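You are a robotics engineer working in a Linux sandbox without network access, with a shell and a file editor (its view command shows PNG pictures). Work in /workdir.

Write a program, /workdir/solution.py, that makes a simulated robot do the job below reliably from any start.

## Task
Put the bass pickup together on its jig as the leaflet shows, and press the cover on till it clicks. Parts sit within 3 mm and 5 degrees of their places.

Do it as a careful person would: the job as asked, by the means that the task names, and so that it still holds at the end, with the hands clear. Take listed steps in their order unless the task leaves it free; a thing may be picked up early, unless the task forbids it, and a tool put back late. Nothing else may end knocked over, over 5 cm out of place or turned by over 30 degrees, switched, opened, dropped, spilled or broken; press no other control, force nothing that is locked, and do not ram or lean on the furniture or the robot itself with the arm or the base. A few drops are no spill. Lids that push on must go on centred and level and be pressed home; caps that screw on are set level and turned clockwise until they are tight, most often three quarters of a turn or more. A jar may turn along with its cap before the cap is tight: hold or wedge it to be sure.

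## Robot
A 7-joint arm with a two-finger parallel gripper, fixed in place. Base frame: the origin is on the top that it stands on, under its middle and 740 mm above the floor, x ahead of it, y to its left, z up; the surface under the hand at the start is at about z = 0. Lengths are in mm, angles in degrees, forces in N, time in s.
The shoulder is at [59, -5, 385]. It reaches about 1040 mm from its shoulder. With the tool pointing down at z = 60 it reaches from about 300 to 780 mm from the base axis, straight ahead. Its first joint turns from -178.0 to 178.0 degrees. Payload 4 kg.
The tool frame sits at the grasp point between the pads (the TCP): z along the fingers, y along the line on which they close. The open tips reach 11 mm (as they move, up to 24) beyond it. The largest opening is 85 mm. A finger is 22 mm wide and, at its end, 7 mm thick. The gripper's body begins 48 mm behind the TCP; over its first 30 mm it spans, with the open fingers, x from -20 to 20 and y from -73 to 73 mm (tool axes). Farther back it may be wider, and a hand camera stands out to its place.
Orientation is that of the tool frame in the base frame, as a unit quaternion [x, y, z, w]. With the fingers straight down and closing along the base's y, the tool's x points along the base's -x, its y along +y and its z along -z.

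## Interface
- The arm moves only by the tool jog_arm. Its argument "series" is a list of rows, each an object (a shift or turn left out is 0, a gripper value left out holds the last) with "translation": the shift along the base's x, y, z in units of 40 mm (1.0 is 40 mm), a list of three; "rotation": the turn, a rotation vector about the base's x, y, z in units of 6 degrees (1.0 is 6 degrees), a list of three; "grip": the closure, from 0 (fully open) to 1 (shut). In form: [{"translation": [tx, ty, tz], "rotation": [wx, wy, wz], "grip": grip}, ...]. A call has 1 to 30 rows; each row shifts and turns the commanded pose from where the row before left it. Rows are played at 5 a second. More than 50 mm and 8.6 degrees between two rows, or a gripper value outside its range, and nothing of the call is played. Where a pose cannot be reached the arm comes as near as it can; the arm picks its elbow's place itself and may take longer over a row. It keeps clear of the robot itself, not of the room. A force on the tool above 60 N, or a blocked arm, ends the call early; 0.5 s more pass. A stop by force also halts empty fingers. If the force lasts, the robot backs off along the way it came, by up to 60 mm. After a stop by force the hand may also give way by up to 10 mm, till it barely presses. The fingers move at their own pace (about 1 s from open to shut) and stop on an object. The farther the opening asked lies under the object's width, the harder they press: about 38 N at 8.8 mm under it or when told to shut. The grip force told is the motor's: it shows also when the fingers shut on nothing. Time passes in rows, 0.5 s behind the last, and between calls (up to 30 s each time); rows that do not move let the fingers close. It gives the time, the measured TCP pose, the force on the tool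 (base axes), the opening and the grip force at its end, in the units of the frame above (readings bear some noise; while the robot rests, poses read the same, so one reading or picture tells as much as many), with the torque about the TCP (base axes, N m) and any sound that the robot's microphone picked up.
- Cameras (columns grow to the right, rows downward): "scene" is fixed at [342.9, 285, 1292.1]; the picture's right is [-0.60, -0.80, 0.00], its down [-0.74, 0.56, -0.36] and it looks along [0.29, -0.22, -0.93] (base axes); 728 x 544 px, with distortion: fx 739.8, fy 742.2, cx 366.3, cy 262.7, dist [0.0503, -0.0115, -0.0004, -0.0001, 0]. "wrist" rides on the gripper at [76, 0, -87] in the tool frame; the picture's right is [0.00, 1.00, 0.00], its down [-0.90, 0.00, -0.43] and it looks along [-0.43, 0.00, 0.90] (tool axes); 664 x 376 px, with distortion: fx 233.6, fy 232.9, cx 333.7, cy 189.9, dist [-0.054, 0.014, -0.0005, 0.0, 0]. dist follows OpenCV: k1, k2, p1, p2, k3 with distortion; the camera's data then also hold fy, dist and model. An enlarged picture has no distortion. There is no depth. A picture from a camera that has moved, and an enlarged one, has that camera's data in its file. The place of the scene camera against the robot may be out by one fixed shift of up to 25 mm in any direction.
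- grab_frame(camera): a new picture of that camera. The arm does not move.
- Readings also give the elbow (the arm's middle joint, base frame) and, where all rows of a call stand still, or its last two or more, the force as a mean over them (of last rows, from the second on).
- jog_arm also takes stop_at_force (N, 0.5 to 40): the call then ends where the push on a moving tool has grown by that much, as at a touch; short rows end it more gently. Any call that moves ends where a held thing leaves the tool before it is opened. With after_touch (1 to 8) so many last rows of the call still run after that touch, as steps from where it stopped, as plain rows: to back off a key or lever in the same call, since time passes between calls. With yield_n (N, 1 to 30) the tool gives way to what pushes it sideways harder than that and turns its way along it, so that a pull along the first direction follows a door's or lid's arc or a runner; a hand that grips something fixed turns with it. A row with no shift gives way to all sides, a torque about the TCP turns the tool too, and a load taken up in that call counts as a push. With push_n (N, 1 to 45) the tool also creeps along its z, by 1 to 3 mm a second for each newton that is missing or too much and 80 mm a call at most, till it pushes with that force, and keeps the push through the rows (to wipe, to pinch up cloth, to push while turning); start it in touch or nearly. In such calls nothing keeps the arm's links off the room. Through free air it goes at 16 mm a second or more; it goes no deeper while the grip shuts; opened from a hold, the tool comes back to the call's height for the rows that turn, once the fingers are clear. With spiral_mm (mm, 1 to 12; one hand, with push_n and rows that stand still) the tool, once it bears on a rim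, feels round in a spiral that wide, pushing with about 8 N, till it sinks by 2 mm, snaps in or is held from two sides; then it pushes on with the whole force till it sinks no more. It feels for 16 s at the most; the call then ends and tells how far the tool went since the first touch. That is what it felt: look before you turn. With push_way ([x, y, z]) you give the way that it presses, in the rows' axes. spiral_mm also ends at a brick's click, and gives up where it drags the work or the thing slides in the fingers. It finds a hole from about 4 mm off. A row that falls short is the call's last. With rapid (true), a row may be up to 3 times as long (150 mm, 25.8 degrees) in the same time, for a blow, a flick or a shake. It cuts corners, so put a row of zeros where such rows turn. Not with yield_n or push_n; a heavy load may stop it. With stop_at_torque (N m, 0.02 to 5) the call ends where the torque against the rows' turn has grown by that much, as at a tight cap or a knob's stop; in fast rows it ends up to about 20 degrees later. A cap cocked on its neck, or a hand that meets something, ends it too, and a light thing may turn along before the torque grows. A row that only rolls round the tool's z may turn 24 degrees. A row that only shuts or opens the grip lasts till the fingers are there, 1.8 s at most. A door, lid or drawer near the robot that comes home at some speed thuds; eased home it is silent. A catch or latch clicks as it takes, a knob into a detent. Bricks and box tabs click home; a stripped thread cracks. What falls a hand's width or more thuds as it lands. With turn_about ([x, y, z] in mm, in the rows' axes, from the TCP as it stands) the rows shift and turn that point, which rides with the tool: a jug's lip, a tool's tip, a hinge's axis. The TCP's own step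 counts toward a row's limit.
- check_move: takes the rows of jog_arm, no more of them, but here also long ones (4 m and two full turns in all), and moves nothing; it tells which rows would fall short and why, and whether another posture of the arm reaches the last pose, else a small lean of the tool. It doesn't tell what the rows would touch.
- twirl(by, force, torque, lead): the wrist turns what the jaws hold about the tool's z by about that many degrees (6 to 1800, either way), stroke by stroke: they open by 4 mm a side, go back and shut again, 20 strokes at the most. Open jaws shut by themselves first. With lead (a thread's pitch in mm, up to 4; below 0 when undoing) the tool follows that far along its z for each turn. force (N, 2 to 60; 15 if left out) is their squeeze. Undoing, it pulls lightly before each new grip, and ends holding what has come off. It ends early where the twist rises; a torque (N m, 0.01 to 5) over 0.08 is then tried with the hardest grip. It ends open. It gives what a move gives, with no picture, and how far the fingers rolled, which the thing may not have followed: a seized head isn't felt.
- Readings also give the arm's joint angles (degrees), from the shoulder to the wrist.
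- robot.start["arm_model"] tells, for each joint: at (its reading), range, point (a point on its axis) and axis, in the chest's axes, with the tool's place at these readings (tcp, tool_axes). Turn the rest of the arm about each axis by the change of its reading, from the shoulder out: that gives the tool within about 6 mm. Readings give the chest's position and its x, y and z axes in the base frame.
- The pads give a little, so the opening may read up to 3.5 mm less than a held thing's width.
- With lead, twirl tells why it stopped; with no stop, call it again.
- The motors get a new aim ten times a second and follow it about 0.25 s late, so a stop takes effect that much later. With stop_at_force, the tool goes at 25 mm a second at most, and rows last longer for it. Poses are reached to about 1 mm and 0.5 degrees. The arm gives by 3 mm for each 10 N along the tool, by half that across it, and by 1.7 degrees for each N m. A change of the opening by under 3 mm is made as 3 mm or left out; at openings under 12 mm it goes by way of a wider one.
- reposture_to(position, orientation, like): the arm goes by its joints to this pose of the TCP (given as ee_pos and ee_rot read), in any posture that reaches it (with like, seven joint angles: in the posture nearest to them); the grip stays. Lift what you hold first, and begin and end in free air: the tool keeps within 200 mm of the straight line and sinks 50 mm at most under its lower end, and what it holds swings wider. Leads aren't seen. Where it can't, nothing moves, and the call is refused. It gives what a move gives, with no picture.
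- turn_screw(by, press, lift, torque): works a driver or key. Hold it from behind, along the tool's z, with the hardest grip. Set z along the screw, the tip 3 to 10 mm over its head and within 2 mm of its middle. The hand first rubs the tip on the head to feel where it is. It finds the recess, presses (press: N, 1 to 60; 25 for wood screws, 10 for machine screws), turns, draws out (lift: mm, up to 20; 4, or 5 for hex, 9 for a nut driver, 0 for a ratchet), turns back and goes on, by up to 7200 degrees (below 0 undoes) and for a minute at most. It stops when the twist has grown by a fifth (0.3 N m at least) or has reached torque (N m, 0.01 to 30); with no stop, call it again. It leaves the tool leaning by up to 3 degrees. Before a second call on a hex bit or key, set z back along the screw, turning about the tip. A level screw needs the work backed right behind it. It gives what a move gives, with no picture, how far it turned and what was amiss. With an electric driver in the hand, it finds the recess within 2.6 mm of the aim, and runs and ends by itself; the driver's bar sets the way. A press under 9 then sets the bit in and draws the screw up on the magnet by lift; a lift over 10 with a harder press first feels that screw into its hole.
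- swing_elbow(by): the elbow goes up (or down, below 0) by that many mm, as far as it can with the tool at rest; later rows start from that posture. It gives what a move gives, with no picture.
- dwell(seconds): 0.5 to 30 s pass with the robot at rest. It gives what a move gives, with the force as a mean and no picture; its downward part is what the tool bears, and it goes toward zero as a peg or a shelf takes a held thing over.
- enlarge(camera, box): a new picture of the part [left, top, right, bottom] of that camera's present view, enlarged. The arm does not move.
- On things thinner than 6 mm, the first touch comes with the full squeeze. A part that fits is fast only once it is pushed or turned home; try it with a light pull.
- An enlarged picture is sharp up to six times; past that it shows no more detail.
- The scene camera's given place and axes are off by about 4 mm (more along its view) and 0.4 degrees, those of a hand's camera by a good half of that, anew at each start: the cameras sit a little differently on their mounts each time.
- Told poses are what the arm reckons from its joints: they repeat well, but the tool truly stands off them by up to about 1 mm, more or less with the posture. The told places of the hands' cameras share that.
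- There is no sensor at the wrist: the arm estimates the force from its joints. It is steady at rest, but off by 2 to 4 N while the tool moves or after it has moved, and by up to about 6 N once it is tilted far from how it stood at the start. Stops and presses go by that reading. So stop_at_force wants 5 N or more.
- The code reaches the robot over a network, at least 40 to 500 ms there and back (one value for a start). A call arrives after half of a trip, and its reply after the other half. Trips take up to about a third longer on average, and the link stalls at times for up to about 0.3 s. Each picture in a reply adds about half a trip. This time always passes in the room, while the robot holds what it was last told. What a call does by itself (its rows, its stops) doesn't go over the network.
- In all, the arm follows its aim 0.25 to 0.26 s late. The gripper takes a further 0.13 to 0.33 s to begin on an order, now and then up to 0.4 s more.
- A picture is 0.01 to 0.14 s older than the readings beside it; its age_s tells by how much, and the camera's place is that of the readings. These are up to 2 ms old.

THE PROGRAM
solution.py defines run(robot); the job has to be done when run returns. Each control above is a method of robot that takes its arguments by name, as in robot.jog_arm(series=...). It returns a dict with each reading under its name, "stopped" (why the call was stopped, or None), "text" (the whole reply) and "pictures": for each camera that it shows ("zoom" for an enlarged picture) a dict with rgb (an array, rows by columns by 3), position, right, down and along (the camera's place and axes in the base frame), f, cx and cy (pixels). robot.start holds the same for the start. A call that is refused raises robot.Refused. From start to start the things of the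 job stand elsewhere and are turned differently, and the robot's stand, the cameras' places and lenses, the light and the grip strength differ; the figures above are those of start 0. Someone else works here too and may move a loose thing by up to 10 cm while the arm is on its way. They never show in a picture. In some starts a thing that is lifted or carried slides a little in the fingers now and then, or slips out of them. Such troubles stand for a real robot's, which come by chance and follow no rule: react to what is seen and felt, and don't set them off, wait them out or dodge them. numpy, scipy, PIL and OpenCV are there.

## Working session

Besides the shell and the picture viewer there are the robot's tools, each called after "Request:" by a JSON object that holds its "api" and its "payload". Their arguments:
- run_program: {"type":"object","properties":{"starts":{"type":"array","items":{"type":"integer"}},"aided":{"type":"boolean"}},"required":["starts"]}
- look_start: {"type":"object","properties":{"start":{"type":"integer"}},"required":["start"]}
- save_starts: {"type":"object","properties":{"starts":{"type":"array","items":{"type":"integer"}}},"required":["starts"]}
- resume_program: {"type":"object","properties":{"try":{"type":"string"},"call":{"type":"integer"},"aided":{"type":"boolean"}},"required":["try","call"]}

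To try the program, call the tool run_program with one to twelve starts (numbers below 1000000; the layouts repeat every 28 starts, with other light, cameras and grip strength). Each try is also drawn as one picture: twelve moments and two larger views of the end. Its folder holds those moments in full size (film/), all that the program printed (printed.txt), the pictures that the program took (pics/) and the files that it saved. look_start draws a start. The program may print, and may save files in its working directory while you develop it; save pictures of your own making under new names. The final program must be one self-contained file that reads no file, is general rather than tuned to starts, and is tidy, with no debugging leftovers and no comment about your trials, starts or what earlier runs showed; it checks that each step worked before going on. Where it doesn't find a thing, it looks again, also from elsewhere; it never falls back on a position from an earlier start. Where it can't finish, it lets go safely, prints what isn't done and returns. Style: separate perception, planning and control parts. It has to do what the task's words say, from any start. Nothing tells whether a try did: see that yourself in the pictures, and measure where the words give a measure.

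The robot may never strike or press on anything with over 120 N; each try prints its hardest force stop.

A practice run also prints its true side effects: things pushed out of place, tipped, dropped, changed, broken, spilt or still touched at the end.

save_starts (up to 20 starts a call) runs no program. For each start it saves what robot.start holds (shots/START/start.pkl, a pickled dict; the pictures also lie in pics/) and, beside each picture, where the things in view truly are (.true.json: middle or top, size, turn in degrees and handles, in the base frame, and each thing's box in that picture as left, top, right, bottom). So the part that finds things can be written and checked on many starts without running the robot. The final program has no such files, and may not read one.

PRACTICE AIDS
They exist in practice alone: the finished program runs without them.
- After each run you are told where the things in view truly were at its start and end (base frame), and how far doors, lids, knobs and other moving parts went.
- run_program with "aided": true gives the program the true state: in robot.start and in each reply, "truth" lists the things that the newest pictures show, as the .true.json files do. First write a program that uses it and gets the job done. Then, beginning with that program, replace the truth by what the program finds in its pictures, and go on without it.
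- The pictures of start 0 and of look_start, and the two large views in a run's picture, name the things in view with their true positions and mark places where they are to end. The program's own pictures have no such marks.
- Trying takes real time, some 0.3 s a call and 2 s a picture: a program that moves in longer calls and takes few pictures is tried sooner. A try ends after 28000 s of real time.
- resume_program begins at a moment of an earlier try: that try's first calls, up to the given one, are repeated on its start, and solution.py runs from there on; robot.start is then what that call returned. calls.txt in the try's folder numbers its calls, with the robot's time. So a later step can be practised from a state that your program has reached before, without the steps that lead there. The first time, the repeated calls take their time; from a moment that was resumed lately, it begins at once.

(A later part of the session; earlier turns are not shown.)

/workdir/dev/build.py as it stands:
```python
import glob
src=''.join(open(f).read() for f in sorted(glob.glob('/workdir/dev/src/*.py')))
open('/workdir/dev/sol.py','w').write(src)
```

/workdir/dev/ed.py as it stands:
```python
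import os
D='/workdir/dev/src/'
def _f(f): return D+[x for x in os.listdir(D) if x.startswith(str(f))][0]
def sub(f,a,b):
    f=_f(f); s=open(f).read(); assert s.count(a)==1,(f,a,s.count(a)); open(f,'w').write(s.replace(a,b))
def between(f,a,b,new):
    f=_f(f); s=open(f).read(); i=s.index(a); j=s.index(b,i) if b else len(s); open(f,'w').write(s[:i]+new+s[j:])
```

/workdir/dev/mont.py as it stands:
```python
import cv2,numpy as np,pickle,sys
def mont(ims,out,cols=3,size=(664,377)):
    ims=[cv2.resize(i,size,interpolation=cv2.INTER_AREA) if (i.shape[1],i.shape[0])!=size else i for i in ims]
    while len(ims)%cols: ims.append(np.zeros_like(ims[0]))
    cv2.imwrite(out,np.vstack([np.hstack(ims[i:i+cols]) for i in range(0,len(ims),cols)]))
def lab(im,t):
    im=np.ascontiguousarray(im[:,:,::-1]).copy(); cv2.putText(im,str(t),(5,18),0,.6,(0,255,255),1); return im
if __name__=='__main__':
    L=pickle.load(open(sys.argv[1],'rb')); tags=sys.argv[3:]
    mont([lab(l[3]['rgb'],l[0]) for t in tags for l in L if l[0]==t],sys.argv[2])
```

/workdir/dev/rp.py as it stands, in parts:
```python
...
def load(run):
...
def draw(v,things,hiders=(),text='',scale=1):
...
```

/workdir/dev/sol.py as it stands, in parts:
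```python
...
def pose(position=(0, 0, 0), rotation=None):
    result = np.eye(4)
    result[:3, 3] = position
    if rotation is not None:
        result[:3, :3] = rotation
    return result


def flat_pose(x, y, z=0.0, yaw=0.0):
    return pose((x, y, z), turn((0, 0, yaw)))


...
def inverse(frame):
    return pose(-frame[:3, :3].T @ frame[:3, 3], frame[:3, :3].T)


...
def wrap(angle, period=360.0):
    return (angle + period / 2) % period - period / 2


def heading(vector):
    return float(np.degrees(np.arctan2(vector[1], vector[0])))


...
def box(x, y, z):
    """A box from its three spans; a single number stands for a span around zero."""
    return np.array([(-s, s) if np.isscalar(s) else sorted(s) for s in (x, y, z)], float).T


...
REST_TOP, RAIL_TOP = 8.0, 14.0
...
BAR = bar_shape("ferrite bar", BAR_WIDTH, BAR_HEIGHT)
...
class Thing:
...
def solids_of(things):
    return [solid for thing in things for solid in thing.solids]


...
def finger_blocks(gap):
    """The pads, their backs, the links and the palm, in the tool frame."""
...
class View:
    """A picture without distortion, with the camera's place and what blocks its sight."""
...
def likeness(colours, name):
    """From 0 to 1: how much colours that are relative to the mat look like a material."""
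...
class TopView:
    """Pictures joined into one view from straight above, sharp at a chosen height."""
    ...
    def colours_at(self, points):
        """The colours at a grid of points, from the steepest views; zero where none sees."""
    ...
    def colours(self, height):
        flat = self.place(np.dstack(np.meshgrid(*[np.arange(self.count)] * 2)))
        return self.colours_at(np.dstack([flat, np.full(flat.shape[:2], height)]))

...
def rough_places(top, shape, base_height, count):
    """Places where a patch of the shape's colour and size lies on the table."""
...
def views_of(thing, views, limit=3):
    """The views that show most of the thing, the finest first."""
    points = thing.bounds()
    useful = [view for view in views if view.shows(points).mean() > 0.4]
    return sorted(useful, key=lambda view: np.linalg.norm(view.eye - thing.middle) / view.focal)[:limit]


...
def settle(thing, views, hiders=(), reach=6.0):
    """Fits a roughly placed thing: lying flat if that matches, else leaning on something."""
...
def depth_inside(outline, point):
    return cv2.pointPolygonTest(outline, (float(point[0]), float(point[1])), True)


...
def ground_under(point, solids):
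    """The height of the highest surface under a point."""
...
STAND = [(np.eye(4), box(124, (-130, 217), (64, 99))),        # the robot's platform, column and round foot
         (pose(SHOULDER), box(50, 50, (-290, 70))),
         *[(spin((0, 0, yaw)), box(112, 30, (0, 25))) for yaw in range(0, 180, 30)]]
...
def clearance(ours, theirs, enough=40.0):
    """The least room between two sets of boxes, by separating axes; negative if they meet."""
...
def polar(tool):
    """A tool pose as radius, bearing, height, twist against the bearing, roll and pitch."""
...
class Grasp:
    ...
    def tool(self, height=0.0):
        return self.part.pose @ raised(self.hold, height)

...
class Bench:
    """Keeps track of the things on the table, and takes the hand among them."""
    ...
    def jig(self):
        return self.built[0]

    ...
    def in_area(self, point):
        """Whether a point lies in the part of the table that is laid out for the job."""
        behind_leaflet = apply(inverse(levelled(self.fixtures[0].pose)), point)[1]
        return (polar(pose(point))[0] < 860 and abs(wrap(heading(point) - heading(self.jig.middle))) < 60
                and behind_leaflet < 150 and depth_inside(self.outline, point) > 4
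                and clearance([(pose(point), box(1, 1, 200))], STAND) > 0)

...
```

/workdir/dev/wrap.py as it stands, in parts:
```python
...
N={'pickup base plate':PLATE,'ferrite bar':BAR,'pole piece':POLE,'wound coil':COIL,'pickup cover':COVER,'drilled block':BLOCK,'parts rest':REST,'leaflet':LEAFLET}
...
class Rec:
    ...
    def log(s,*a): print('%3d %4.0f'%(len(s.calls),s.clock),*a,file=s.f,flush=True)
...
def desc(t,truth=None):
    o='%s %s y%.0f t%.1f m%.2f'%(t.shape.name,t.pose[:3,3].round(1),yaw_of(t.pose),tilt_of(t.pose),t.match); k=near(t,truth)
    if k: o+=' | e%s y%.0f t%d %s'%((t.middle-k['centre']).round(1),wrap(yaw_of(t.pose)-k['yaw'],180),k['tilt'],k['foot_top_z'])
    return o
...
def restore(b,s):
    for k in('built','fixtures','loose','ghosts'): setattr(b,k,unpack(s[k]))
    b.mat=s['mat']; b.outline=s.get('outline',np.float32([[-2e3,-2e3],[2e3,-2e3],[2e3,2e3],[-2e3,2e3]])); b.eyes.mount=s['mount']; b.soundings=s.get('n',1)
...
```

View /workdir/runs/055_start228/film.png

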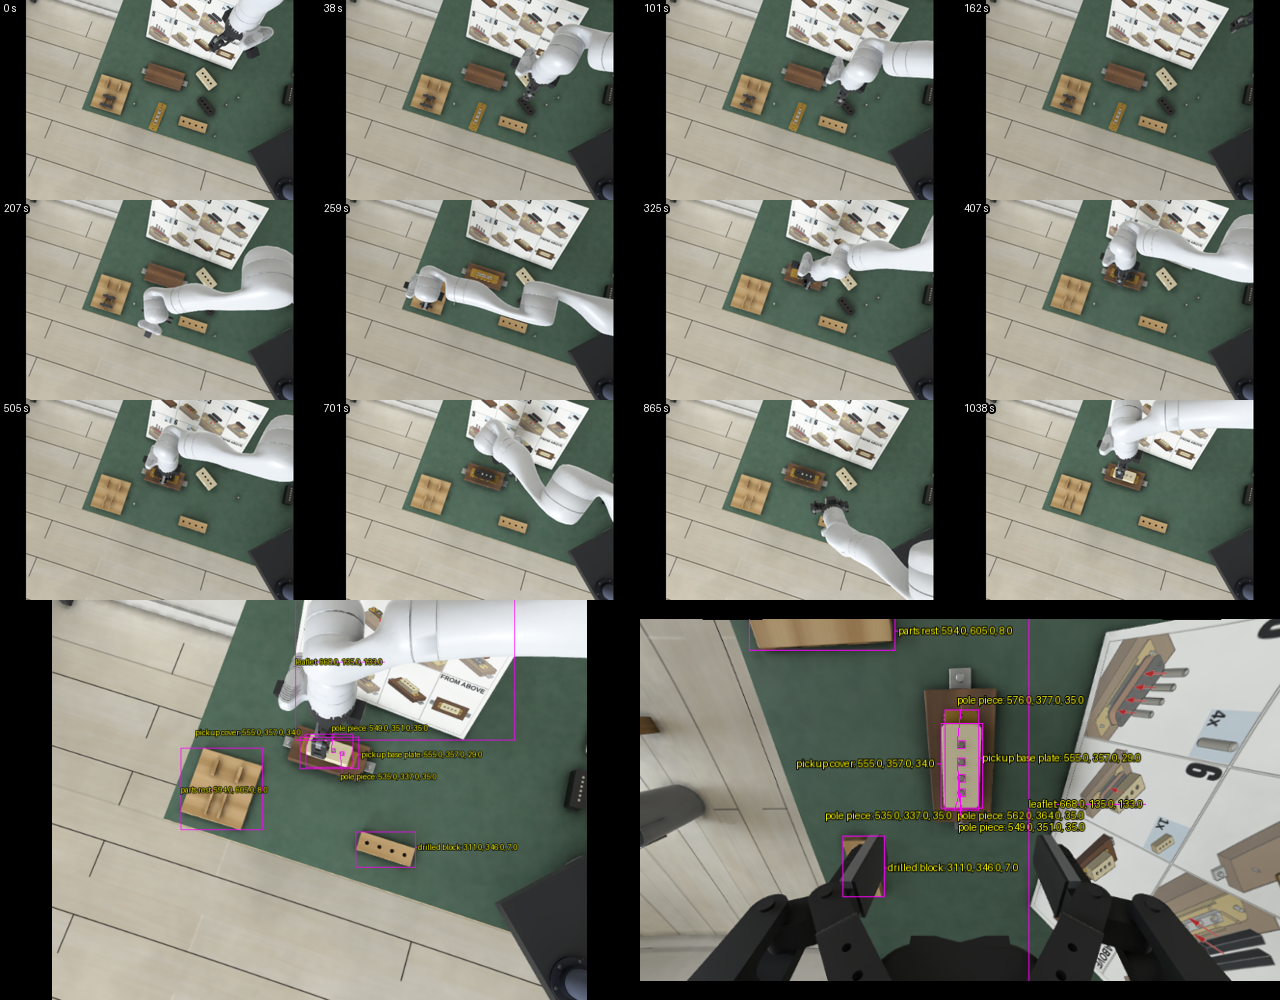

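```bash
cd /workdir; cat dev/rp.py | head -40; cat > dev/t33.py <<'EOF'
import sys,pickle
sys.path.insert(0,'/workdir/dev')
import numpy as np,cv2
from wrap import *
run=sys.argv[1]
start,calls=pickle.load(open(f'runs/{run}/rec.pkl','rb')); states=pickle.load(open(f'runs/{run}/states.pkl','rb'))
print({k:v['tag'] for k,v in states.items() if k<130})
lens=View(calls[0][2]['pictures']['wrist']); told=inverse(pose(start['ee_pos'],Rotation.from_quat(start['ee_rot']).as_matrix()))@lens.pose
def views_before(n,count,mount):
    vs=[]
    for name,k,r in calls[:n]:
        if name=='grab_frame':
            v=View(r['pictures']['wrist']); v.tool=pose(r['ee_pos'],(v.pose@inverse(told))[:3,:3]); v.pose=v.tool@mount; v.hiders=[(v.tool,b) for b in finger_blocks(r['finger_gap'])]; vs.append(v)
    return vs[-count:]
for n,s in states.items():
    if n>100 or s['tag'][0]!='find': continue
    b=Bench(None,type('E',(),{})()); restore(b,s); views=views_before(n,s['tag'][3],s['mount'])
    top=TopView(views,s['tag'][1],s['tag'][2])
    print('==',n,[t.shape.name[:4] for t in b.things])
    for level in (RAIL_TOP,0):
        for t in rough_places(top,BAR,level,4):
            f=settle(t,views,solids_of(b.things)); print(level,'rough',t.pose[:3,3].round(),'%.2f'%t.match,'->',desc(f,start['truth']),b.in_area(f.middle),len(views_of(t,views)))
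    c=top.colours(22.0); im=np.clip(c*70,0,255).astype(np.uint8)[...,::-1]; l=(likeness(c,'black')*255).astype(np.uint8)
    cv2.imwrite(f'top_{n}.png',cv2.resize(np.hstack([im,cv2.cvtColor(l,cv2.COLOR_GRAY2BGR)]),None,fx=1.8,fy=1.8))
    for p in((584,615,22),(555,643,22)):
        col=top.colours_at(np.array([[p]],float))[0,0]; r,g,bb=np.log(col); print(p,'%.2f %.2f %.2f'%(r-g,bb-g,g))
EOF
python3 dev/t33.py 056_start228 | cut -c1-200
```

```text
import sys,pickle,glob,time; sys.path.insert(0,'/workdir/dev')
import build
from wrap import *
from mont import mont,lab
def load(run):
    d=glob.glob(f'/workdir/runs/{run}*')[0]
    st,calls=pickle.load(open(d+'/rec.pkl','rb'))
    class A: pass
    a=A(); r=A(); r.start=st; r.grab_frame=lambda camera: st if 'pictures' in st and 'wrist' in st['pictures'] else calls[0][2]; a.tool=pose(st['ee_pos'],Rotation.from_quat(st['ee_rot']).as_matrix()); a.gap=85.2
    eyes=Eyes(r,a); meta={}
    if os.path.exists(d+'/mount.npy'): eyes.mount=np.load(d+'/mount.npy')
    for i,(n,k,r) in enumerate(calls,1):
        if not isinstance(r,dict): continue
        if n in('grab_frame','enlarge'): meta[i]=(a.tool,a.gap)
        elif 'ee_pos' in r: a.tool=pose(r['ee_pos'],Rotation.from_quat(r['ee_rot']).as_matrix()); a.gap=r['finger_gap']
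    class Lazy:
        def __contains__(s,i): return i in meta
        def __iter__(s): return iter(meta)
        def __getitem__(s,i):
            n,k,r=calls[i-1]; a.tool,a.gap=meta[i]; v=eyes._view(list(r['pictures'].values())[0]); v.gap=a.gap; v.kind=n; v.truth=r.get('truth'); v.eyes=eyes; return v
    V=Lazy()
    T=list({(t['name'],tuple(t['centre'])):t for c in calls if isinstance(c[2],dict) for t in c[2].get('truth',[])}.values())
    return V,T,calls
def draw(v,things,hiders=(),text='',scale=1):
    im=cv2.resize(np.clip(v.rgb,0,255).astype(np.uint8),None,fx=scale,fy=scale,interpolation=cv2.INTER_CUBIC)
    for t in things:
        e=find_edges(v,[t],0.7,list(hiders)+solids_of(o for o in things if o is not t))
        if not e: continue
        good=e.found&(np.abs(e.misfit())<0.22+0.55*e.grain)
        for p,g in zip((v.pixels(v.local(e.points))+.5)*scale-.5,good): cv2.circle(im,(int(p[0]*16),int(p[1]*16)),14,(0,255,0) if g else (255,0,255),-1,cv2.LINE_AA,4)
    return lab(im,text)
{19: ('find', array([502.06, 310.13,   0.  ]), 440, 4), 49: ('find', array([502.06, 310.13,   0.  ]), 440, 8), 64: ('find', array([502.06, 310.13,   0.  ]), 440, 12), 70: 'install', 106: 'install', 12Traceback (most recent call last):
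  File "/workdir/dev/t33.py", line 17, in <module>
    b=Bench(None,type('E',(),{})()); restore(b,s); views=views_before(n,s['tag'][3],s['mount'])
                                                         ~~~~~~~~~~~~^^^^^^^^^^^^^^^^^^^^^^^^^^
  File "/workdir/dev/t33.py", line 13, in views_before
    v=View(r['pictures']['wrist']); v.tool=pose(r['ee_pos'],(v.pose@inverse(told))[:3,:3]); v.pose=v.tool@mount; v.hiders=[(v.tool,b) for b in finger_blocks(r['finger_gap'])]; vs.append(v)
                                                ~^^^^^^^^^^
KeyError: 'ee_pos'
```

```bash
cd /workdir; cat > dev/t33.py <<'EOF'
from rp import *
run=sys.argv[1]
V,T,calls=load(run); states=pickle.load(open(f'runs/{run}/states.pkl','rb'))
for n,s in states.items():
    if n>100 or s['tag'][0]!='find': continue
    b=Bench(None,type('E',(),{})()); restore(b,s); views=[V[i] for i in V if i<=n and calls[i-1][0]=='grab_frame'][-s['tag'][3]:]
    top=TopView(views,s['tag'][1],s['tag'][2])
    print('==',n,[t.shape.name[:4] for t in b.things])
    for level in (RAIL_TOP,0):
        for t in rough_places(top,BAR,level,4):
            f=settle(t,views,solids_of(b.things)); print(level,'rough',t.pose[:3,3].round(),'%.2f'%t.match,'->',desc(f,T),b.in_area(f.middle),len(views_of(t,views)))
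    c=top.colours(22.0); im=np.clip(c*70,0,255).astype(np.uint8)[...,::-1]; l=(likeness(c,'black')*255).astype(np.uint8)
    cv2.imwrite(f'top_{n}.png',cv2.resize(np.hstack([im,cv2.cvtColor(l,cv2.COLOR_GRAY2BGR)]),None,fx=1.8,fy=1.8))
    for p in((584,615,22),(555,643,22)):
        col=top.colours_at(np.array([[p]],float))[0,0]; r,g,bb=np.log(col); print(p,'%.2f %.2f %.2f'%(r-g,bb-g,g))
EOF
python3 dev/t33.py 056_start228 | cut -c1-200
```

```text
== 19 ['jig', 'leaf']
14.0 rough [584. 614.  14.] 0.92 -> ferrite bar [583.8 615.6  14. ] y46 t0.0 m0.95 | e[-0.2  0.6  0. ] y-0 t0 [14.0, 22.0] False 1
14.0 rough [556. 642.  14.] 0.88 -> ferrite bar [555.2 643.9  13.9] y46 t0.0 m1.00 | e[ 0.2  0.9 -0.1] y1 t0 [14.0, 22.0] False 1
14.0 rough [ 70. 132.  14.] 0.83 -> ferrite bar [ 86.4 140.7  35.2] y83 t7.6 m0.46 | e[-457.6 -224.8   -0.8] y40 t3 [35.0, 45.0] False 2
14.0 rough [590. 620.  14.] 0.77 -> ferrite bar [583.9 615.6  14.1] y46 t0.0 m0.95 | e[-0.1  0.6  0.1] y-0 t0 [14.0, 22.0] False 1
0 rough [580. 622.   0.] 0.94 -> ferrite bar [583.3 616.7  12.2] y44 t2.7 m0.94 | e[-0.8  1.6 -1.9] y-2 t0 [14.0, 22.0] False 1
0 rough [550. 650.   0.] 0.91 -> ferrite bar [553.7 646.2  10.3] y44 t2.2 m1.00 | e[-1.4  3.1 -3.7] y-1 t0 [14.0, 22.0] False 1
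0 rough [574. 616.   0.] 0.78 -> ferrite bar [583.9 616.1  13.7] y43 t4.4 m0.94 | e[-0.2  0.8 -0.3] y-3 t0 [14.0, 22.0] False 1
0 rough [586. 628.   0.] 0.75 -> ferrite bar [578.  621.9   0. ] y46 t0.0 m0.71 | e[ -6.    6.9 -14. ] y-0 t0 [14.0, 22.0] False 1
(584, 615, 22) 0.24 0.19 -0.17
(555, 643, 22) 0.22 0.20 -0.11
== 49 ['jig', 'leaf', 'part', 'dril', 'base', 'coil', 'cove', 'pole', 'pole', 'pole']
14.0 rough [584. 614.  14.] 0.92 -> ferrite bar [584.3 615.5  14.6] y46 t0.0 m0.93 | e[0.3 0.5 0.6] y-0 t0 [14.0, 22.0] False 3
14.0 rough [556. 642.  14.] 0.88 -> ferrite bar [555.4 643.8  14.2] y46 t0.0 m0.89 | e[0.4 0.8 0.2] y1 t0 [14.0, 22.0] False 2
14.0 rough [ 66. 132.  14.] 0.78 -> ferrite bar [ 67.5 127.3  14. ] y90 t0.0 m0.28 | e[-476.5 -237.7  -12. ] y45 t3 [25.0, 36.0] False 3
14.0 rough [590. 620.  14.] 0.77 -> ferrite bar [584.  615.6  14.5] y45 t0.0 m0.94 | e[0.  0.6 0.5] y-1 t0 [14.0, 22.0] False 2
0 rough [580. 622.   0.] 0.94 -> ferrite bar [584.4 615.   15.5] y46 t3.6 m0.92 | e[ 0.6 -0.1  1.5] y-0 t0 [14.0, 22.0] False 3
0 rough [550. 650.   0.] 0.90 -> ferrite bar [556.1 643.2  14.7] y44 t8.3 m0.92 | e[0.6 0.4 0.7] y-1 t0 [14.0, 22.0] False 2
0 rough [574. 616.   0.] 0.77 -> ferrite bar [573.9 615.8   1.2] y50 t12.0 m0.80 | e[-10.3   1.6 -12.9] y4 t0 [14.0, 22.0] False 3
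0 rough [586. 628.   0.] 0.75 -> ferrite bar [584.8 615.   14.9] y45 t8.6 m0.90 | e[0.3 0.3 0.9] y-1 t0 [14.0, 22.0] False 3
(584, 615, 22) 0.24 0.19 -0.17
(555, 643, 22) 0.22 0.20 -0.11
== 64 ['jig', 'leaf', 'part', 'dril', 'base', 'coil', 'cove', 'pole', 'pole', 'pole', 'ferr', 'pole']
14.0 rough [582. 616.  14.] 0.91 -> ferrite bar [583.8 615.4  14.1] y46 t0.0 m0.85 | e[-0.2  0.4  0.1] y0 t0 [14.0, 22.0] True 3
14.0 rough [554. 644.  14.] 0.87 -> ferrite bar [555.3 643.5  14.3] y46 t0.0 m0.77 | e[0.3 0.5 0.3] y1 t0 [14.0, 22.0] True 3
14.0 rough [924. -46.  14.] 0.77 -> ferrite bar [917.9 -47.9  17.7] y47 t37.9 m0.58 | e[ 353.  -391.4  -12.1] y3 t0 [29.0, 37.0] False 1
14.0 rough [576. 610.  14.] 0.75 -> ferrite bar [583.8 615.4  14.1] y46 t0.0 m0.84 | e[-0.2  0.4  0.1] y0 t0 [14.0, 22.0] True 3
0 rough [556. 642.   0.] 0.89 -> ferrite bar [555.2 643.3  14.3] y45 t1.1 m0.93 | e[0.1 0.3 0.3] y0 t0 [14.0, 22.0] True 3
0 rough [586. 614.   0.] 0.89 -> ferrite bar [583.7 615.4  14.3] y46 t2.6 m0.85 | e[-0.1  0.4  0.3] y0 t0 [14.0, 22.0] True 3
0 rough [562. 648.   0.] 0.75 -> ferrite bar [556.1 642.7  14.6] y46 t15.1 m0.84 | e[0.3 0.4 0.5] y1 t0 [14.0, 22.0] True 3
0 rough [924. -60.   0.] 0.74 -> ferrite bar [913.3 -56.7   4.5] y50 t40.6 m0.68 | e[ 351.9 -403.7  -25.5] y6 t0 [29.0, 37.0] False 1
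(584, 615, 22) 0.25 0.19 -0.35
(555, 643, 22) 0.24 0.18 -0.35
```

```bash
cd /workdir; cat > /tmp/e4.py <<'EOF'
import sys
sys.path.insert(0,'/workdir/dev')
from ed import sub, between
sub('70','''        return (polar(pose(point))[0] < 860 and abs(wrap(heading(point) - heading(self.jig.middle))) < 60
                and behind_leaflet < 150 and depth_inside(self.outline, point) > 4
                and clearance([(pose(point), box(1, 1, 200))], STAND) > 0)
''','''        on_table = depth_inside(self.outline, point) > 4 or ground_under(point, solids_of(self.fixtures[1:])) > 0
        return (polar(pose(point))[0] < 860 and abs(wrap(heading(point) - heading(self.jig.middle))) < 60
                and behind_leaflet < 150 and on_table
                and clearance([(pose(point), box(1, 1, 200))], STAND) > 0)
''')
EOF
python3 /tmp/e4.py; python3 dev/t33.py 056_start228 | cut -c1-200 | sed -n 12,15p
python3 - <<'EOF'
import sys,glob,pickle,os
sys.path.insert(0,'/workdir/dev')
from collections import Counter
for d in sorted(glob.glob('runs/04[3-9]*')+glob.glob('runs/05*')):
    if not os.path.exists(d+'/states.pkl'): continue
    st=pickle.load(open(d+'/states.pkl','rb'))
    first=min([n for n,s in st.items() if s['tag']=='install'] or [999])
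    out=[]
    for n,s in sorted(st.items()):
        if n>first: break
        c=Counter(t[0].split()[0] if 'pole' not in t[0] else 'pole' for t in s['loose']+s['fixtures'])
        miss={k:v-c[k] for k,v in dict(base=1,coil=1,cover=1,ferrite=2,pole=4,parts=1,drilled=1).items() if c[k]!=v}
        out.append((n,miss,len(s['ghosts'])))
    if len(out)>2 or (out and out[-1][1]): print(d[5:],out[1:])
EOF
```

```text
== 49 ['jig', 'leaf', 'part', 'dril', 'base', 'coil', 'cove', 'pole', 'pole', 'pole']
14.0 rough [584. 614.  14.] 0.92 -> ferrite bar [584.3 615.5  14.6] y46 t0.0 m0.93 | e[0.3 0.5 0.6] y-0 t0 [14.0, 22.0] True 3
14.0 rough [556. 642.  14.] 0.88 -> ferrite bar [555.4 643.8  14.2] y46 t0.0 m0.89 | e[0.4 0.8 0.2] y1 t0 [14.0, 22.0] True 2
14.0 rough [ 66. 132.  14.] 0.78 -> ferrite bar [ 67.5 127.3  14. ] y90 t0.0 m0.28 | e[-476.5 -237.7  -12. ] y45 t3 [25.0, 36.0] False 3
043_start62 [(32, {'drilled': 1}, 0)]
043_start65 [(48, {'pole': 1}, 9), (56, {}, 9)]
043_start69 [(47, {'base': 1}, 7), (56, {'base': 1}, 7), (62, {'base': 1}, 7)]
045_start88 [(37, {'ferrite': 2}, 1), (46, {'ferrite': 2}, 1), (53, {}, 1)]
046_start62 []
047_start62 []
048_start113 [(51, {'pole': 1}, 9), (83, {'pole': 1}, 21), (102, {}, 28)]
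050_start49 [(55, {'pole': 1}, 9), (86, {'pole': 1}, 21), (110, {}, 30)]
050_start77 [(49, {'pole': 1}, 9), (81, {'pole': 1}, 21), (110, {}, 31)]
052_start172 [(37, {'ferrite': 2}, 0), (46, {'ferrite': 2}, 0), (53, {}, 0)]
052_start177 [(50, {'pole': 1}, 9), (79, {'pole': 1}, 21), (96, {'pole': 1}, 26)]
052_start22 [(39, {'coil': 1}, 2), (48, {'coil': 1}, 2), (55, {}, 2)]
053_start217 [(50, {'pole': 1}, 9), (80, {'pole': 1}, 21), (106, {}, 31)]
053_start218 [(43, {'coil': 1}, 3), (52, {'coil': 1}, 3), (59, {}, 3)]
054_start217 [(50, {'pole': 1}, 9), (85, {'pole': 1}, 21), (107, {}, 30)]
056_start228 [(49, {'ferrite': 2, 'pole': 1}, 9), (64, {'ferrite': 1}, 12), (70, {}, 12)]
```

```bash
cd /workdir; grep -H "GONE" runs/04[5-9]*/log.txt runs/05*/log.txt | cut -c6-170 | sed 's/log.txt://' | grep -v "e\[ *-\?[0-9][0-9]\.[0-9]" | head -50; ls runs | grep -E "^05[1-5]" | wc -l; for d in runs/051* runs/055*; do python3 - $d <<'EOF'
import sys
L=[l.split() for l in open(sys.argv[1]+'/calls.txt')]
n=next(i for i,l in enumerate(L) if l[3]=='check_move'); print(sys.argv[1][9:],n,len(L),end=' | ')
EOF
done
```

```text
048_start112/227  356 look_again GONE ferrite bar [679.6  36.9   0.2] y4 t0.0 m0.90 | e[-6.4 69.9  0.2] y1 t0 [0.0, 8.0]
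048_start112/349  558 look_again GONE ferrite bar [652.4 -83.   39.6] y-0 t52.1 m0.77 | e[ 6.4 15.8 16.1] y-0 t0 [22.0, 30.0]
048_start112/531  967 look_again GONE coil [642.5 -92.8  23.4] y2 t32.0 m0.60 | e[-9.2 53.6 12.1] y-3 t55 [0.0, 34.0]
048_start112/621 1233 look_again GONE coil [650.1 -93.   25.7] y-1 t11.8 m0.49 | e[-5.7 53.2 15.4] y-6 t55 [0.0, 34.0]
048_start112/713 1493 look_again GONE coil [641.8 -91.3  27.7] y4 t36.0 m0.60 | e[-9.3 54.1 16.2] y-1 t55 [0.0, 34.0]
048_start112/814 1810 look_again GONE coil [663.7 -89.7  37. ] y1 t21.2 m0.51 | e[ 8.6 52.9 26.3] y-4 t55 [0.0, 34.0]
048_start112/904 2098 look_again GONE coil [670.  -93.4  30.5] y-0 t15.4 m0.50 | e[14.  53.1 20.1] y-5 t55 [0.0, 34.0]
048_start112/989 2320 look_again GONE coil [640.9 -89.5  26.3] y4 t38.3 m0.57 | e[-9.9 55.  14.6] y-1 t55 [0.0, 34.0]
048_start112/1255 3098 look_again GONE coil [644.  -92.5  21.8] y2 t25.7 m0.56 | e[-8.3 53.7 10.9] y-3 t55 [0.0, 34.0]
048_start112/1346 3326 look_again GONE coil [643.  -92.8  26.1] y2 t31.3 m0.59 | e[-8.8 53.6 14.9] y-3 t55 [0.0, 34.0]
048_start112/1624 4113 look_again GONE coil [650.7 -93.9  29.5] y-0 t17.0 m0.55 | e[-4.8 53.  19. ] y-5 t55 [0.0, 34.0]
048_start112/1894 4867 look_again GONE coil [647.1 -94.   15.2] y0 t16.8 m0.59 | e[-8.  53.   4.7] y-5 t55 [0.0, 34.0]
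048_start112/1985 5133 look_again GONE coil [642.  -89.3  27.3] y3 t36.3 m0.57 | e[-9.1 55.  15.8] y-2 t55 [0.0, 34.0]
048_start112/2035 5346 look_again GONE coil [643.4 -93.1  26.8] y2 t31.0 m0.56 | e[-8.5 53.4 15.6] y-3 t55 [0.0, 34.0]
048_start112/2126 5619 look_again GONE coil [644.2 -92.9  32.8] y3 t32.1 m0.53 | e[-7.3 53.1 21.5] y-2 t55 [0.0, 34.0]
048_start112/2393 6381 look_again GONE coil [648.  -93.9  31.3] y-0 t16.2 m0.57 | e[-6.7 53.  20.8] y-5 t55 [0.0, 34.0]
048_start112/2488 6644 look_again GONE coil [650.4 -93.6  29.4] y-0 t14.7 m0.57 | e[-5.  53.1 19. ] y-5 t55 [0.0, 34.0]
048_start112/2587 6924 look_again GONE coil [642.6 -92.2  19.5] y2 t28.9 m0.56 | e[-9.4 54.2  8.4] y-3 t55 [0.0, 34.0]
048_start112/2675 7166 look_again GONE coil [642.3 -92.2  27.7] y3 t35.1 m0.56 | e[-8.9 53.7 16.3] y-2 t55 [0.0, 34.0]
048_start112/2866 7781 look_again GONE coil [650.8 -93.9  28. ] y-0 t16.1 m0.53 | e[-4.9 52.9 17.5] y-5 t55 [0.0, 34.0]
048_start112/2896 7877 look_again GONE coil [642.4 -92.3  21.2] y1 t29.2 m0.56 | e[-9.4 53.8 10.2] y-4 t55 [0.0, 34.0]
048_start113/410  779 look_again GONE ferrite bar [ 251.5 -316.1    0.1] y122 t0.0 m0.73 | e[ 0.5 -0.1  0.1] y-1 t0 [0.0, 8.0]
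048_start113/428  823 look_again GONE ferrite bar [ 489.1 -168.9   41.9] y-2 t6.5 m0.62 | e[ -7.1 -17.5  19.9] y-2 t0 [22.0, 30.0]
048_start115/524  984 look_again GONE fallen pole piece [557. -33.   8.] y-10 t0.0 m0.78 | e[-5. -7.  8.] y15 t90 [-2.0, 10.0]
048_start115/549 1025 look_again GONE fallen pole piece [561.5 -26.5   0. ] y66 t0.0 m0.58 | e[-0.5 -0.5  0. ] y-89 t90 [-2.0, 10.0]
048_start115/1498 3053 look_again GONE fallen pole piece [594.1 -96.5  54.7] y-39 t46.0 m0.63 | e[ 6.9 -5.7 22.5] y-84 t0 [22.0, 48.0]
048_start115/1613 3299 look_again GONE pole piece [611.7 -89.4  43.6] y-0 t0.0 m0.64 | e[ 7.7 -0.4 21.6] y-11 t0 [22.0, 48.0]
048_start115/1938 3982 look_again GONE fallen pole piece [613.9 -94.9  56. ] y-32 t49.5 m0.62 | e[ 7.3 -4.3 23.6] y-43 t0 [22.0, 48.0]
048_start115/2012 4146 look_again GONE pole piece [596.1 -84.9  43.7] y0 t0.0 m0.68 | e[-7.9  4.1 21.7] y-11 t0 [22.0, 48.0]
048_start115/2038 4202 look_again GONE pole piece [733.4  29.4  13.2] y0 t0.0 m0.61 | e[129.4 118.4  -8.8] y-11 t0 [22.0, 48.0]
048_start115/2228 4652 look_again GONE fallen pole piece [584.8 -58.3  20.1] y68 t0.0 m0.31 | e[ -0.2  30.7 -10.9] y23 t0 [22.0, 48.0]
048_start115/2341 4946 look_again GONE fallen pole piece [595.9 -86.4  43.7] y13 t0.0 m0.34 | e[-8.1  2.6 12.7] y2 t0 [22.0, 48.0]
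048_start115/2431 5120 look_again GONE pole piece [594.9 -86.2  43.7] y0 t0.0 m0.67 | e[-9.1  2.8 21.7] y-11 t0 [22.0, 48.0]
048_start115/2567 5414 look_again GONE fallen pole piece [595.6 -84.2  43.7] y-26 t0.0 m0.31 | e[-8.4  4.8 12.7] y-37 t0 [22.0, 48.0]
048_start115/2660 5643 look_again GONE pole piece [611.8 -89.5  43.7] y-0 t0.0 m0.62 | e[ 7.8 -0.5 21.7] y-11 t0 [22.0, 48.0]
048_start115/2860 6070 look_again GONE pole piece [596.7 -93.7  43.7] y-0 t0.0 m0.63 | e[-7.3 -9.7 21.7] y-6 t37 [21.0, 48.0]
048_start115/3074 6552 look_again GONE fallen pole piece [609.5 -83.   43.7] y-43 t0.0 m0.63 | e[ 5.5  1.  12.7] y-49 t37 [21.0, 48.0]
048_start115/3390 7236 look_again GONE pole piece [598.2 -84.4  43.8] y0 t0.0 m0.67 | e[-5.8 -0.4 21.8] y-6 t37 [21.0, 48.0]
048_start115/3492 7463 look_again GONE fallen pole piece [559.6 -39.3  20.2] y-14 t0.0 m0.73 | e[ -2.4 -13.3  20.2] y11 t90 [-2.0, 10.0]
048_start115/3562 7615 look_again GONE pole piece [596.7 -84.6  43.8] y0 t0.0 m0.62 | e[-7.3 -0.6 21.8] y-6 t37 [21.0, 48.0]
048_start115/3678 7886 look_again GONE fallen pole piece [607.3 -89.8  43.8] y-80 t0.0 m0.62 | e[ 3.3 -5.8 12.8] y-86 t37 [21.0, 48.0]
048_start115/3756 8053 look_again GONE fallen pole piece [605.6 -86.4  43.8] y-88 t0.0 m0.62 | e[ 1.6 -2.4 12.8] y86 t37 [21.0, 48.0]
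056_start228/180  410 look_again GONE ferrite bar [344.7 247.7  11.9] y10 t31.0 m0.63 | e[-218.9 -104.3  -10.6] y-36 t0 [22.0, 30.0]
49
start105 96 488 | start120 37 459 | start143 33 377 | start150 30 465 | start22 59 416 | start23 58 399 | start24 30 494 | start25 31 365 | start26 32 546 | start27 33 384 | start224 34 391 | start225 40 392 | start226 32 378 | start227 32 376 | start228 64 617 | start229 33 376 | start230 32 407 | start231 34 485 | start232 37 374 | start233 41 402 | start234 31 410 | start235 37 364 | 
```

```bash
cd /workdir; cat > dev/t34.py <<'EOF'
from rp import *
run=sys.argv[1]; shape=eval(sys.argv[2]); tiles=[]
V,T,calls=load(run); states=pickle.load(open(f'runs/{run}/states.pkl','rb'))
k=[t for t in T if N.get(t['name']) is shape][0]; print(k['centre'],k['yaw'],k['tilt'])
first=min(n for n,s in states.items() if s['tag']=='install')
for n,s in states.items():
    if n>first or s['tag'][0]!='find': continue
    b=Bench(None,type('E',(),{})()); restore(b,s); views=[V[i] for i in V if i<=n and calls[i-1][0]=='grab_frame'][-s['tag'][3]:]
    top=TopView(views,s['tag'][1],s['tag'][2])
    print('==',n,[t.shape.name[:4] for t in b.things])
    for level in (0,):
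        for t in rough_places(top,shape,level,3):
            f=settle(t,views,solids_of(b.things)); print(level,'rough',t.pose[:3,3].round(),'%.2f'%t.match,'->',desc(f,T),b.in_area(f.middle),len(views_of(t,views)))
    true=Thing(shape,flat_pose(*k['centre'][:2],0,k['yaw'])); f=settle(true,views,solids_of(b.things)); print('from truth',desc(f,T),b.in_area(f.middle),len(views_of(true,views)))
for v in views_of(true,views): tiles.append(draw(v,[true],scale=1.0))
cv2.imwrite(f'miss_{run}.png',np.hstack(tiles)[...,::-1])
EOF
python3 dev/t34.py 052_start22 COIL | cut -c1-170; python3 dev/t34.py 053_start218 COIL | cut -c1-170; grep -E "coil" runs/053_start218/log.txt | head -12 | cut -c1-400
```

```text
[616.0, -12.0, 7.0] -67.0 0
== 19 ['jig', 'leaf']
0 rough [605. -15.   0.] 0.56 -> coil [606.7 -14.8  -0. ] y107 t0.0 m0.33 | e[-7.3 -2.8 -0.2] y-5 t0 [0.0, 14.0] True 3
0 rough [599.  13.   0.] 0.39 -> coil [600.3  23.3   0. ] y100 t0.0 m0.31 | e[-13.7  35.3  -0.2] y-12 t0 [0.0, 14.0] True 3
0 rough [623. -37.   0.] 0.30 -> coil [630.1 -46.8  -0.3] y114 t0.0 m0.39 | e[ 14.1 -34.8  -0.5] y1 t0 [0.0, 14.0] True 3
from truth coil [615.2 -11.5  -0.6] y-68 t0.0 m0.62 | e[-0.8  0.5 -0.8] y-1 t0 [0.0, 14.0] True 3
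== 39 ['jig', 'leaf', 'part', 'dril', 'base', 'cove', 'ferr', 'ferr', 'pole', 'pole', 'pole', 'pole']
0 rough [605. -15.   0.] 0.57 -> coil [606.9 -14.9   0. ] y106 t0.0 m0.32 | e[-7.1 -2.9 -0.2] y-6 t0 [0.0, 14.0] True 3
0 rough [599.  13.   0.] 0.39 -> coil [600.4  23.3   0. ] y100 t0.0 m0.17 | e[-13.6  35.3  -0.2] y-12 t0 [0.0, 14.0] True 3
from truth coil [615.2 -11.5  -0.6] y-68 t0.0 m0.70 | e[-0.8  0.5 -0.8] y-1 t0 [0.0, 14.0] True 3
== 48 ['jig', 'leaf', 'part', 'dril', 'base', 'cove', 'ferr', 'ferr', 'pole', 'pole', 'pole', 'pole']
0 rough [603. -13.   0.] 0.54 -> coil [602.9 -10.   16.6] y102 t14.9 m0.43 | e[-10.9   3.5   6.2] y-10 t0 [10.0, 24.0] True 3
0 rough [599.  15.   0.] 0.36 -> coil [607.6   6.   -0.3] y112 t0.0 m0.56 | e[-6.4 18.  -0.5] y0 t0 [0.0, 14.0] True 3
from truth coil [614.8 -11.5  -0.5] y-68 t0.0 m0.78 | e[ 0.8  0.5 -0.7] y0 t0 [0.0, 14.0] True 3
[616.0, -12.0, 7.0] -67.0 0
== 19 ['jig', 'leaf']
0 rough [603. -15.   0.] 0.56 -> coil [607.5 -18.1  12.8] y106 t28.0 m0.37 | e[-10.6  -6.6   2.8] y-7 t0 [9.0, 23.0] True 3
0 rough [599.  13.   0.] 0.39 -> coil [601.8  14.6  -0.1] y95 t0.0 m0.23 | e[-14.2  26.6  -0.3] y-18 t0 [0.0, 14.0] True 3
0 rough [621. -37.   0.] 0.30 -> coil [621.6 -35.8   0.2] y121 t0.0 m0.25 | e[  5.6 -23.8  -0. ] y8 t0 [0.0, 14.0] True 3
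from truth coil [615.1 -11.3   0.3] y-67 t0.0 m0.61 | e[-0.9  0.7  0.1] y-0 t0 [0.0, 14.0] True 3
== 43 ['jig', 'leaf', 'part', 'dril', 'base', 'cove', 'ferr', 'ferr', 'pole', 'pole', 'pole', 'pole']
0 rough [603. -15.   0.] 0.56 -> coil [606.1 -14.9  -0.1] y103 t0.0 m0.24 | e[-9.9 -2.9 -0.3] y-10 t0 [0.0, 14.0] True 3
0 rough [599.  13.   0.] 0.39 -> coil [599.7   8.4  11.1] y102 t16.9 m0.29 | e[-16.3  22.1   1.6] y-11 t0 [9.0, 23.0] True 3
from truth coil [615.1 -11.3   0.3] y-67 t0.0 m0.73 | e[-0.9  0.7  0.1] y-0 t0 [0.0, 14.0] True 3
== 52 ['jig', 'leaf', 'part', 'dril', 'base', 'cove', 'ferr', 'ferr', 'pole', 'pole', 'pole', 'pole']
0 rough [603. -15.   0.] 0.52 -> coil [606.9 -15.3   0.1] y106 t0.0 m0.20 | e[-9.1 -3.3 -0.1] y-7 t0 [0.0, 14.0] True 3
0 rough [601.  13.   0.] 0.35 -> coil [603.6   3.4   0.1] y96 t0.0 m0.27 | e[-12.4  15.4  -0.1] y-17 t0 [0.0, 14.0] True 3
from truth coil [615.1 -11.5   0.4] y-67 t0.0 m0.77 | e[-0.9  0.5  0.2] y-0 t0 [0.0, 14.0] True 3
 52  159 survey mat 254 jig(644,-139,0 t0 m0.94) leaf(658,-296,1 t62 m0.94) part(836,-49,0 t0 m1.00) dril(464,25,0 t0 m0.70) base(633,5,10 t22 m0.93) cove(501,-79,0 t0 m0.86) ferr(814,0,13 t0 m0.97) ferr(830,-37,14 t0 m0.82) pole(677,-212,0 t0 m0.75) pole(701,-9,0 t0 m0.97) pole(316,-103,0 t0 m0.75) pole(355,-62,0 t0 m0.83) coil(613,-12,0 t9 m0.72)
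173  343 ===== coil on its posts
174  343 choose coil grip 0 end -180 cost 2.4 open 52 polar [558.  -1.  31. -67.  -9.   0.]
180  357 look_again coil [615.6 -11.3   0.7] y113 t0.0 m0.89 | e[-0.4  0.7  0.5] y-0 t0 [0.0, 14.0] mv 2.6
181  357 choose coil grip 0 end -180 cost 0.4 open 52 polar [556.  -1.  25. -66.  -0.   0.]
187  366 look_again coil [615.5 -11.3   0.8] y113 t0.0 m0.88 | e[-0.5  0.7  0.6] y-0 t0 [0.0, 14.0] mv 0.1
```

View /workdir/miss_053_start218.png

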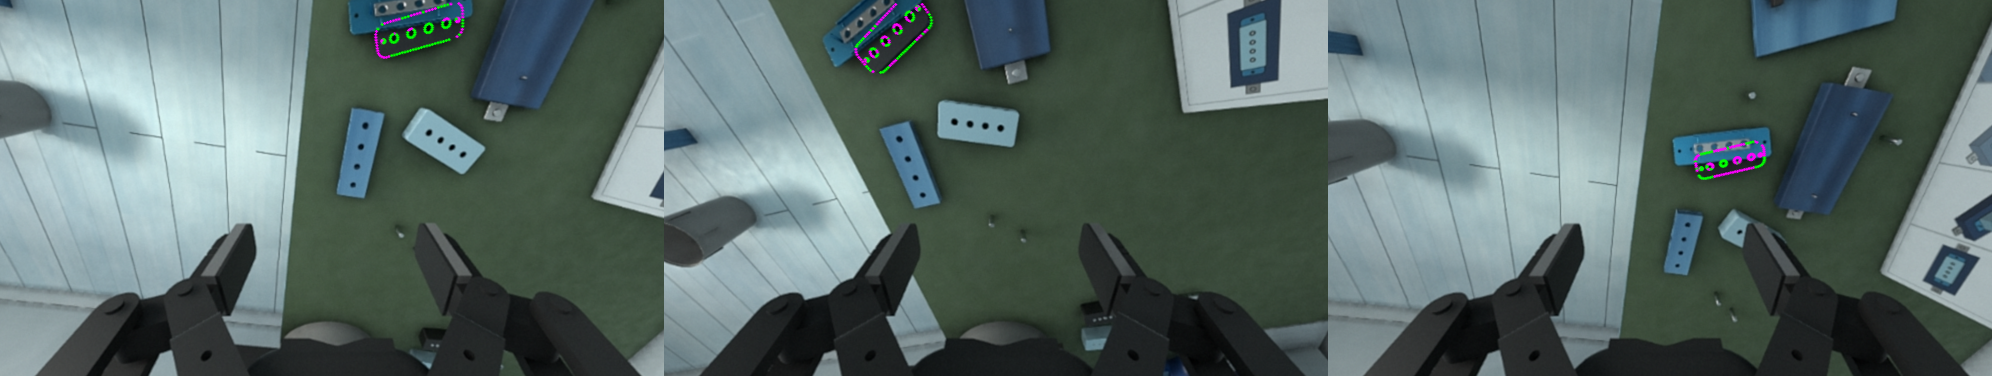

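```bash
cd /workdir; python3 - <<'EOF'
import glob,cv2,json,numpy as np,os
fs=sorted(glob.glob('runs/055_start228/pics/*_zoom.png'))
fs=[f for f in fs if 395<int(os.path.basename(f)[:3])<560]
print(len(fs),[os.path.basename(f)[:3] for f in fs])
t=[]
for f in fs:
    im=cv2.resize(cv2.imread(f),(266,150)); cv2.putText(im,os.path.basename(f)[:3],(3,16),0,0.55,(0,255,255),2); t.append(im)
while len(t)%7: t.append(0*t[0])
cv2.imwrite('m228.png',np.vstack([np.hstack(t[i:i+7]) for i in range(0,len(t),7)]))
EOF
```

```text
32 ['397', '400', '401', '406', '409', '427', '430', '434', '435', '442', '445', '462', '465', '469', '470', '477', '480', '482', '496', '499', '502', '503', '506', '508', '510', '530', '533', '536', '537', '543', '545', '548']
```

View /workdir/m228.png

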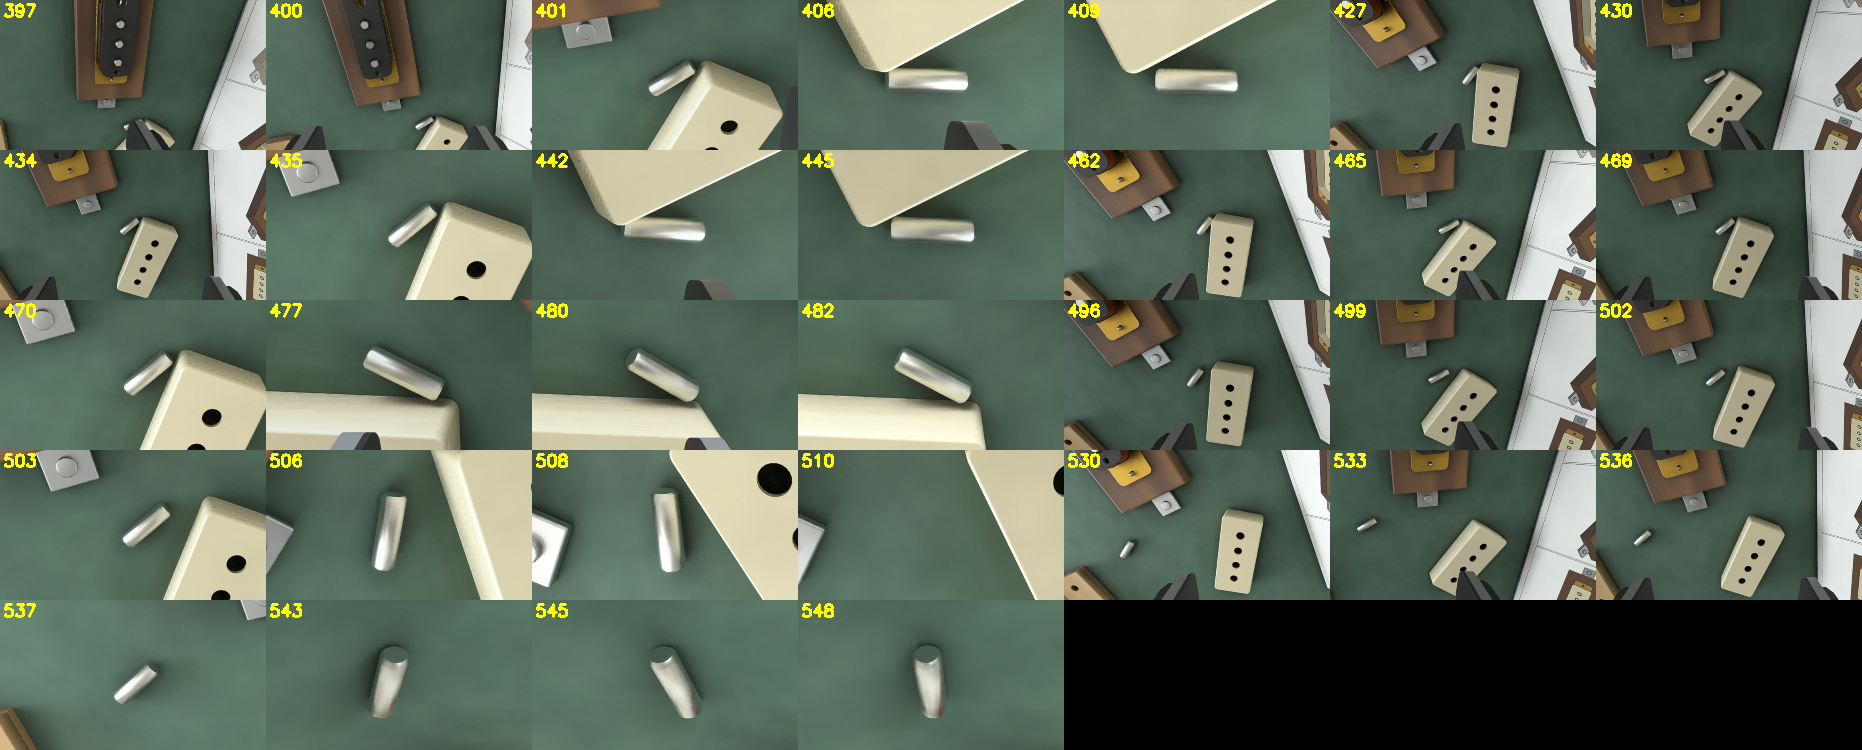

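```bash
cd /workdir; sed -n 408,428p runs/055_start228/calls.txt | tr '\n' ';'; grep -n "grip 2" -A6 runs/0[45]*/log.txt | grep -E "fallen pole piece grip 2|shut" | cut -c6-150 | head -40
```

```text
408 710.1 s jog_arm;409 711.1 s jog_arm;410 712.1 s jog_arm;411 713.9 s jog_arm;412 715.4 s jog_arm;413 716.2 s jog_arm;414 717.8 s jog_arm;415 718.5 s jog_arm;416 720.1 s jog_arm;417 721.7 s jog_arm;418 722.4 s jog_arm;419 729.0 s jog_arm;420 733.2 s jog_arm;421 733.2 s grab_frame;422 733.4 s enlarge;423 737.4 s jog_arm;424 737.4 s grab_frame;425 737.5 s enlarge;426 740.4 s jog_arm;427 740.4 s grab_frame;428 740.5 s enlarge;043_start68/log.txt-66-325  626 shut gap 56.1 force 33.7
043_start68/log.txt-75-375  705 shut gap 56.1 force 33.7
048_start112/log.txt-69-316  493 shut gap 56.0 force 40.0
048_start115/log.txt-39-185  382 shut gap 56.2 force 32.8
048_start116/log.txt-36-172  302 shut gap 0.0 force 32.1
048_start116/log.txt-72-367  594 shut gap 56.1 force 41.4
048_start117/log.txt-51-244  418 shut gap 56.0 force 35.6
053_start217/log.txt-64-451 1062 shut gap 0.0 force 25.4
053_start217/log.txt-78-517 1186 shut gap 56.2 force 30.2
```

```bash
cd /workdir; sed -n 398,408p runs/055_start228/calls.txt | tr '\n' ';'; cat > solution.py <<'EOF'
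def run(robot):
    print(robot.start["text"][:700])
    robot.enlarge(camera="wrist", box=[220, 150, 450, 280])
    for _ in range(2):
        print(robot.jog_arm(series=[{"grip": 1.0}])["text"][:500])
    robot.enlarge(camera="wrist", box=[220, 150, 450, 280])
EOF
```

```text
398 690.9 s check_move;399 691.0 s check_move;400 697.6 s jog_arm;401 701.0 s jog_arm;402 701.1 s enlarge;403 702.7 s swing_elbow;404 705.1 s jog_arm;405 705.2 s enlarge;406 707.9 s jog_arm;407 708.6 s jog_arm;408 710.1 s jog_arm;
```

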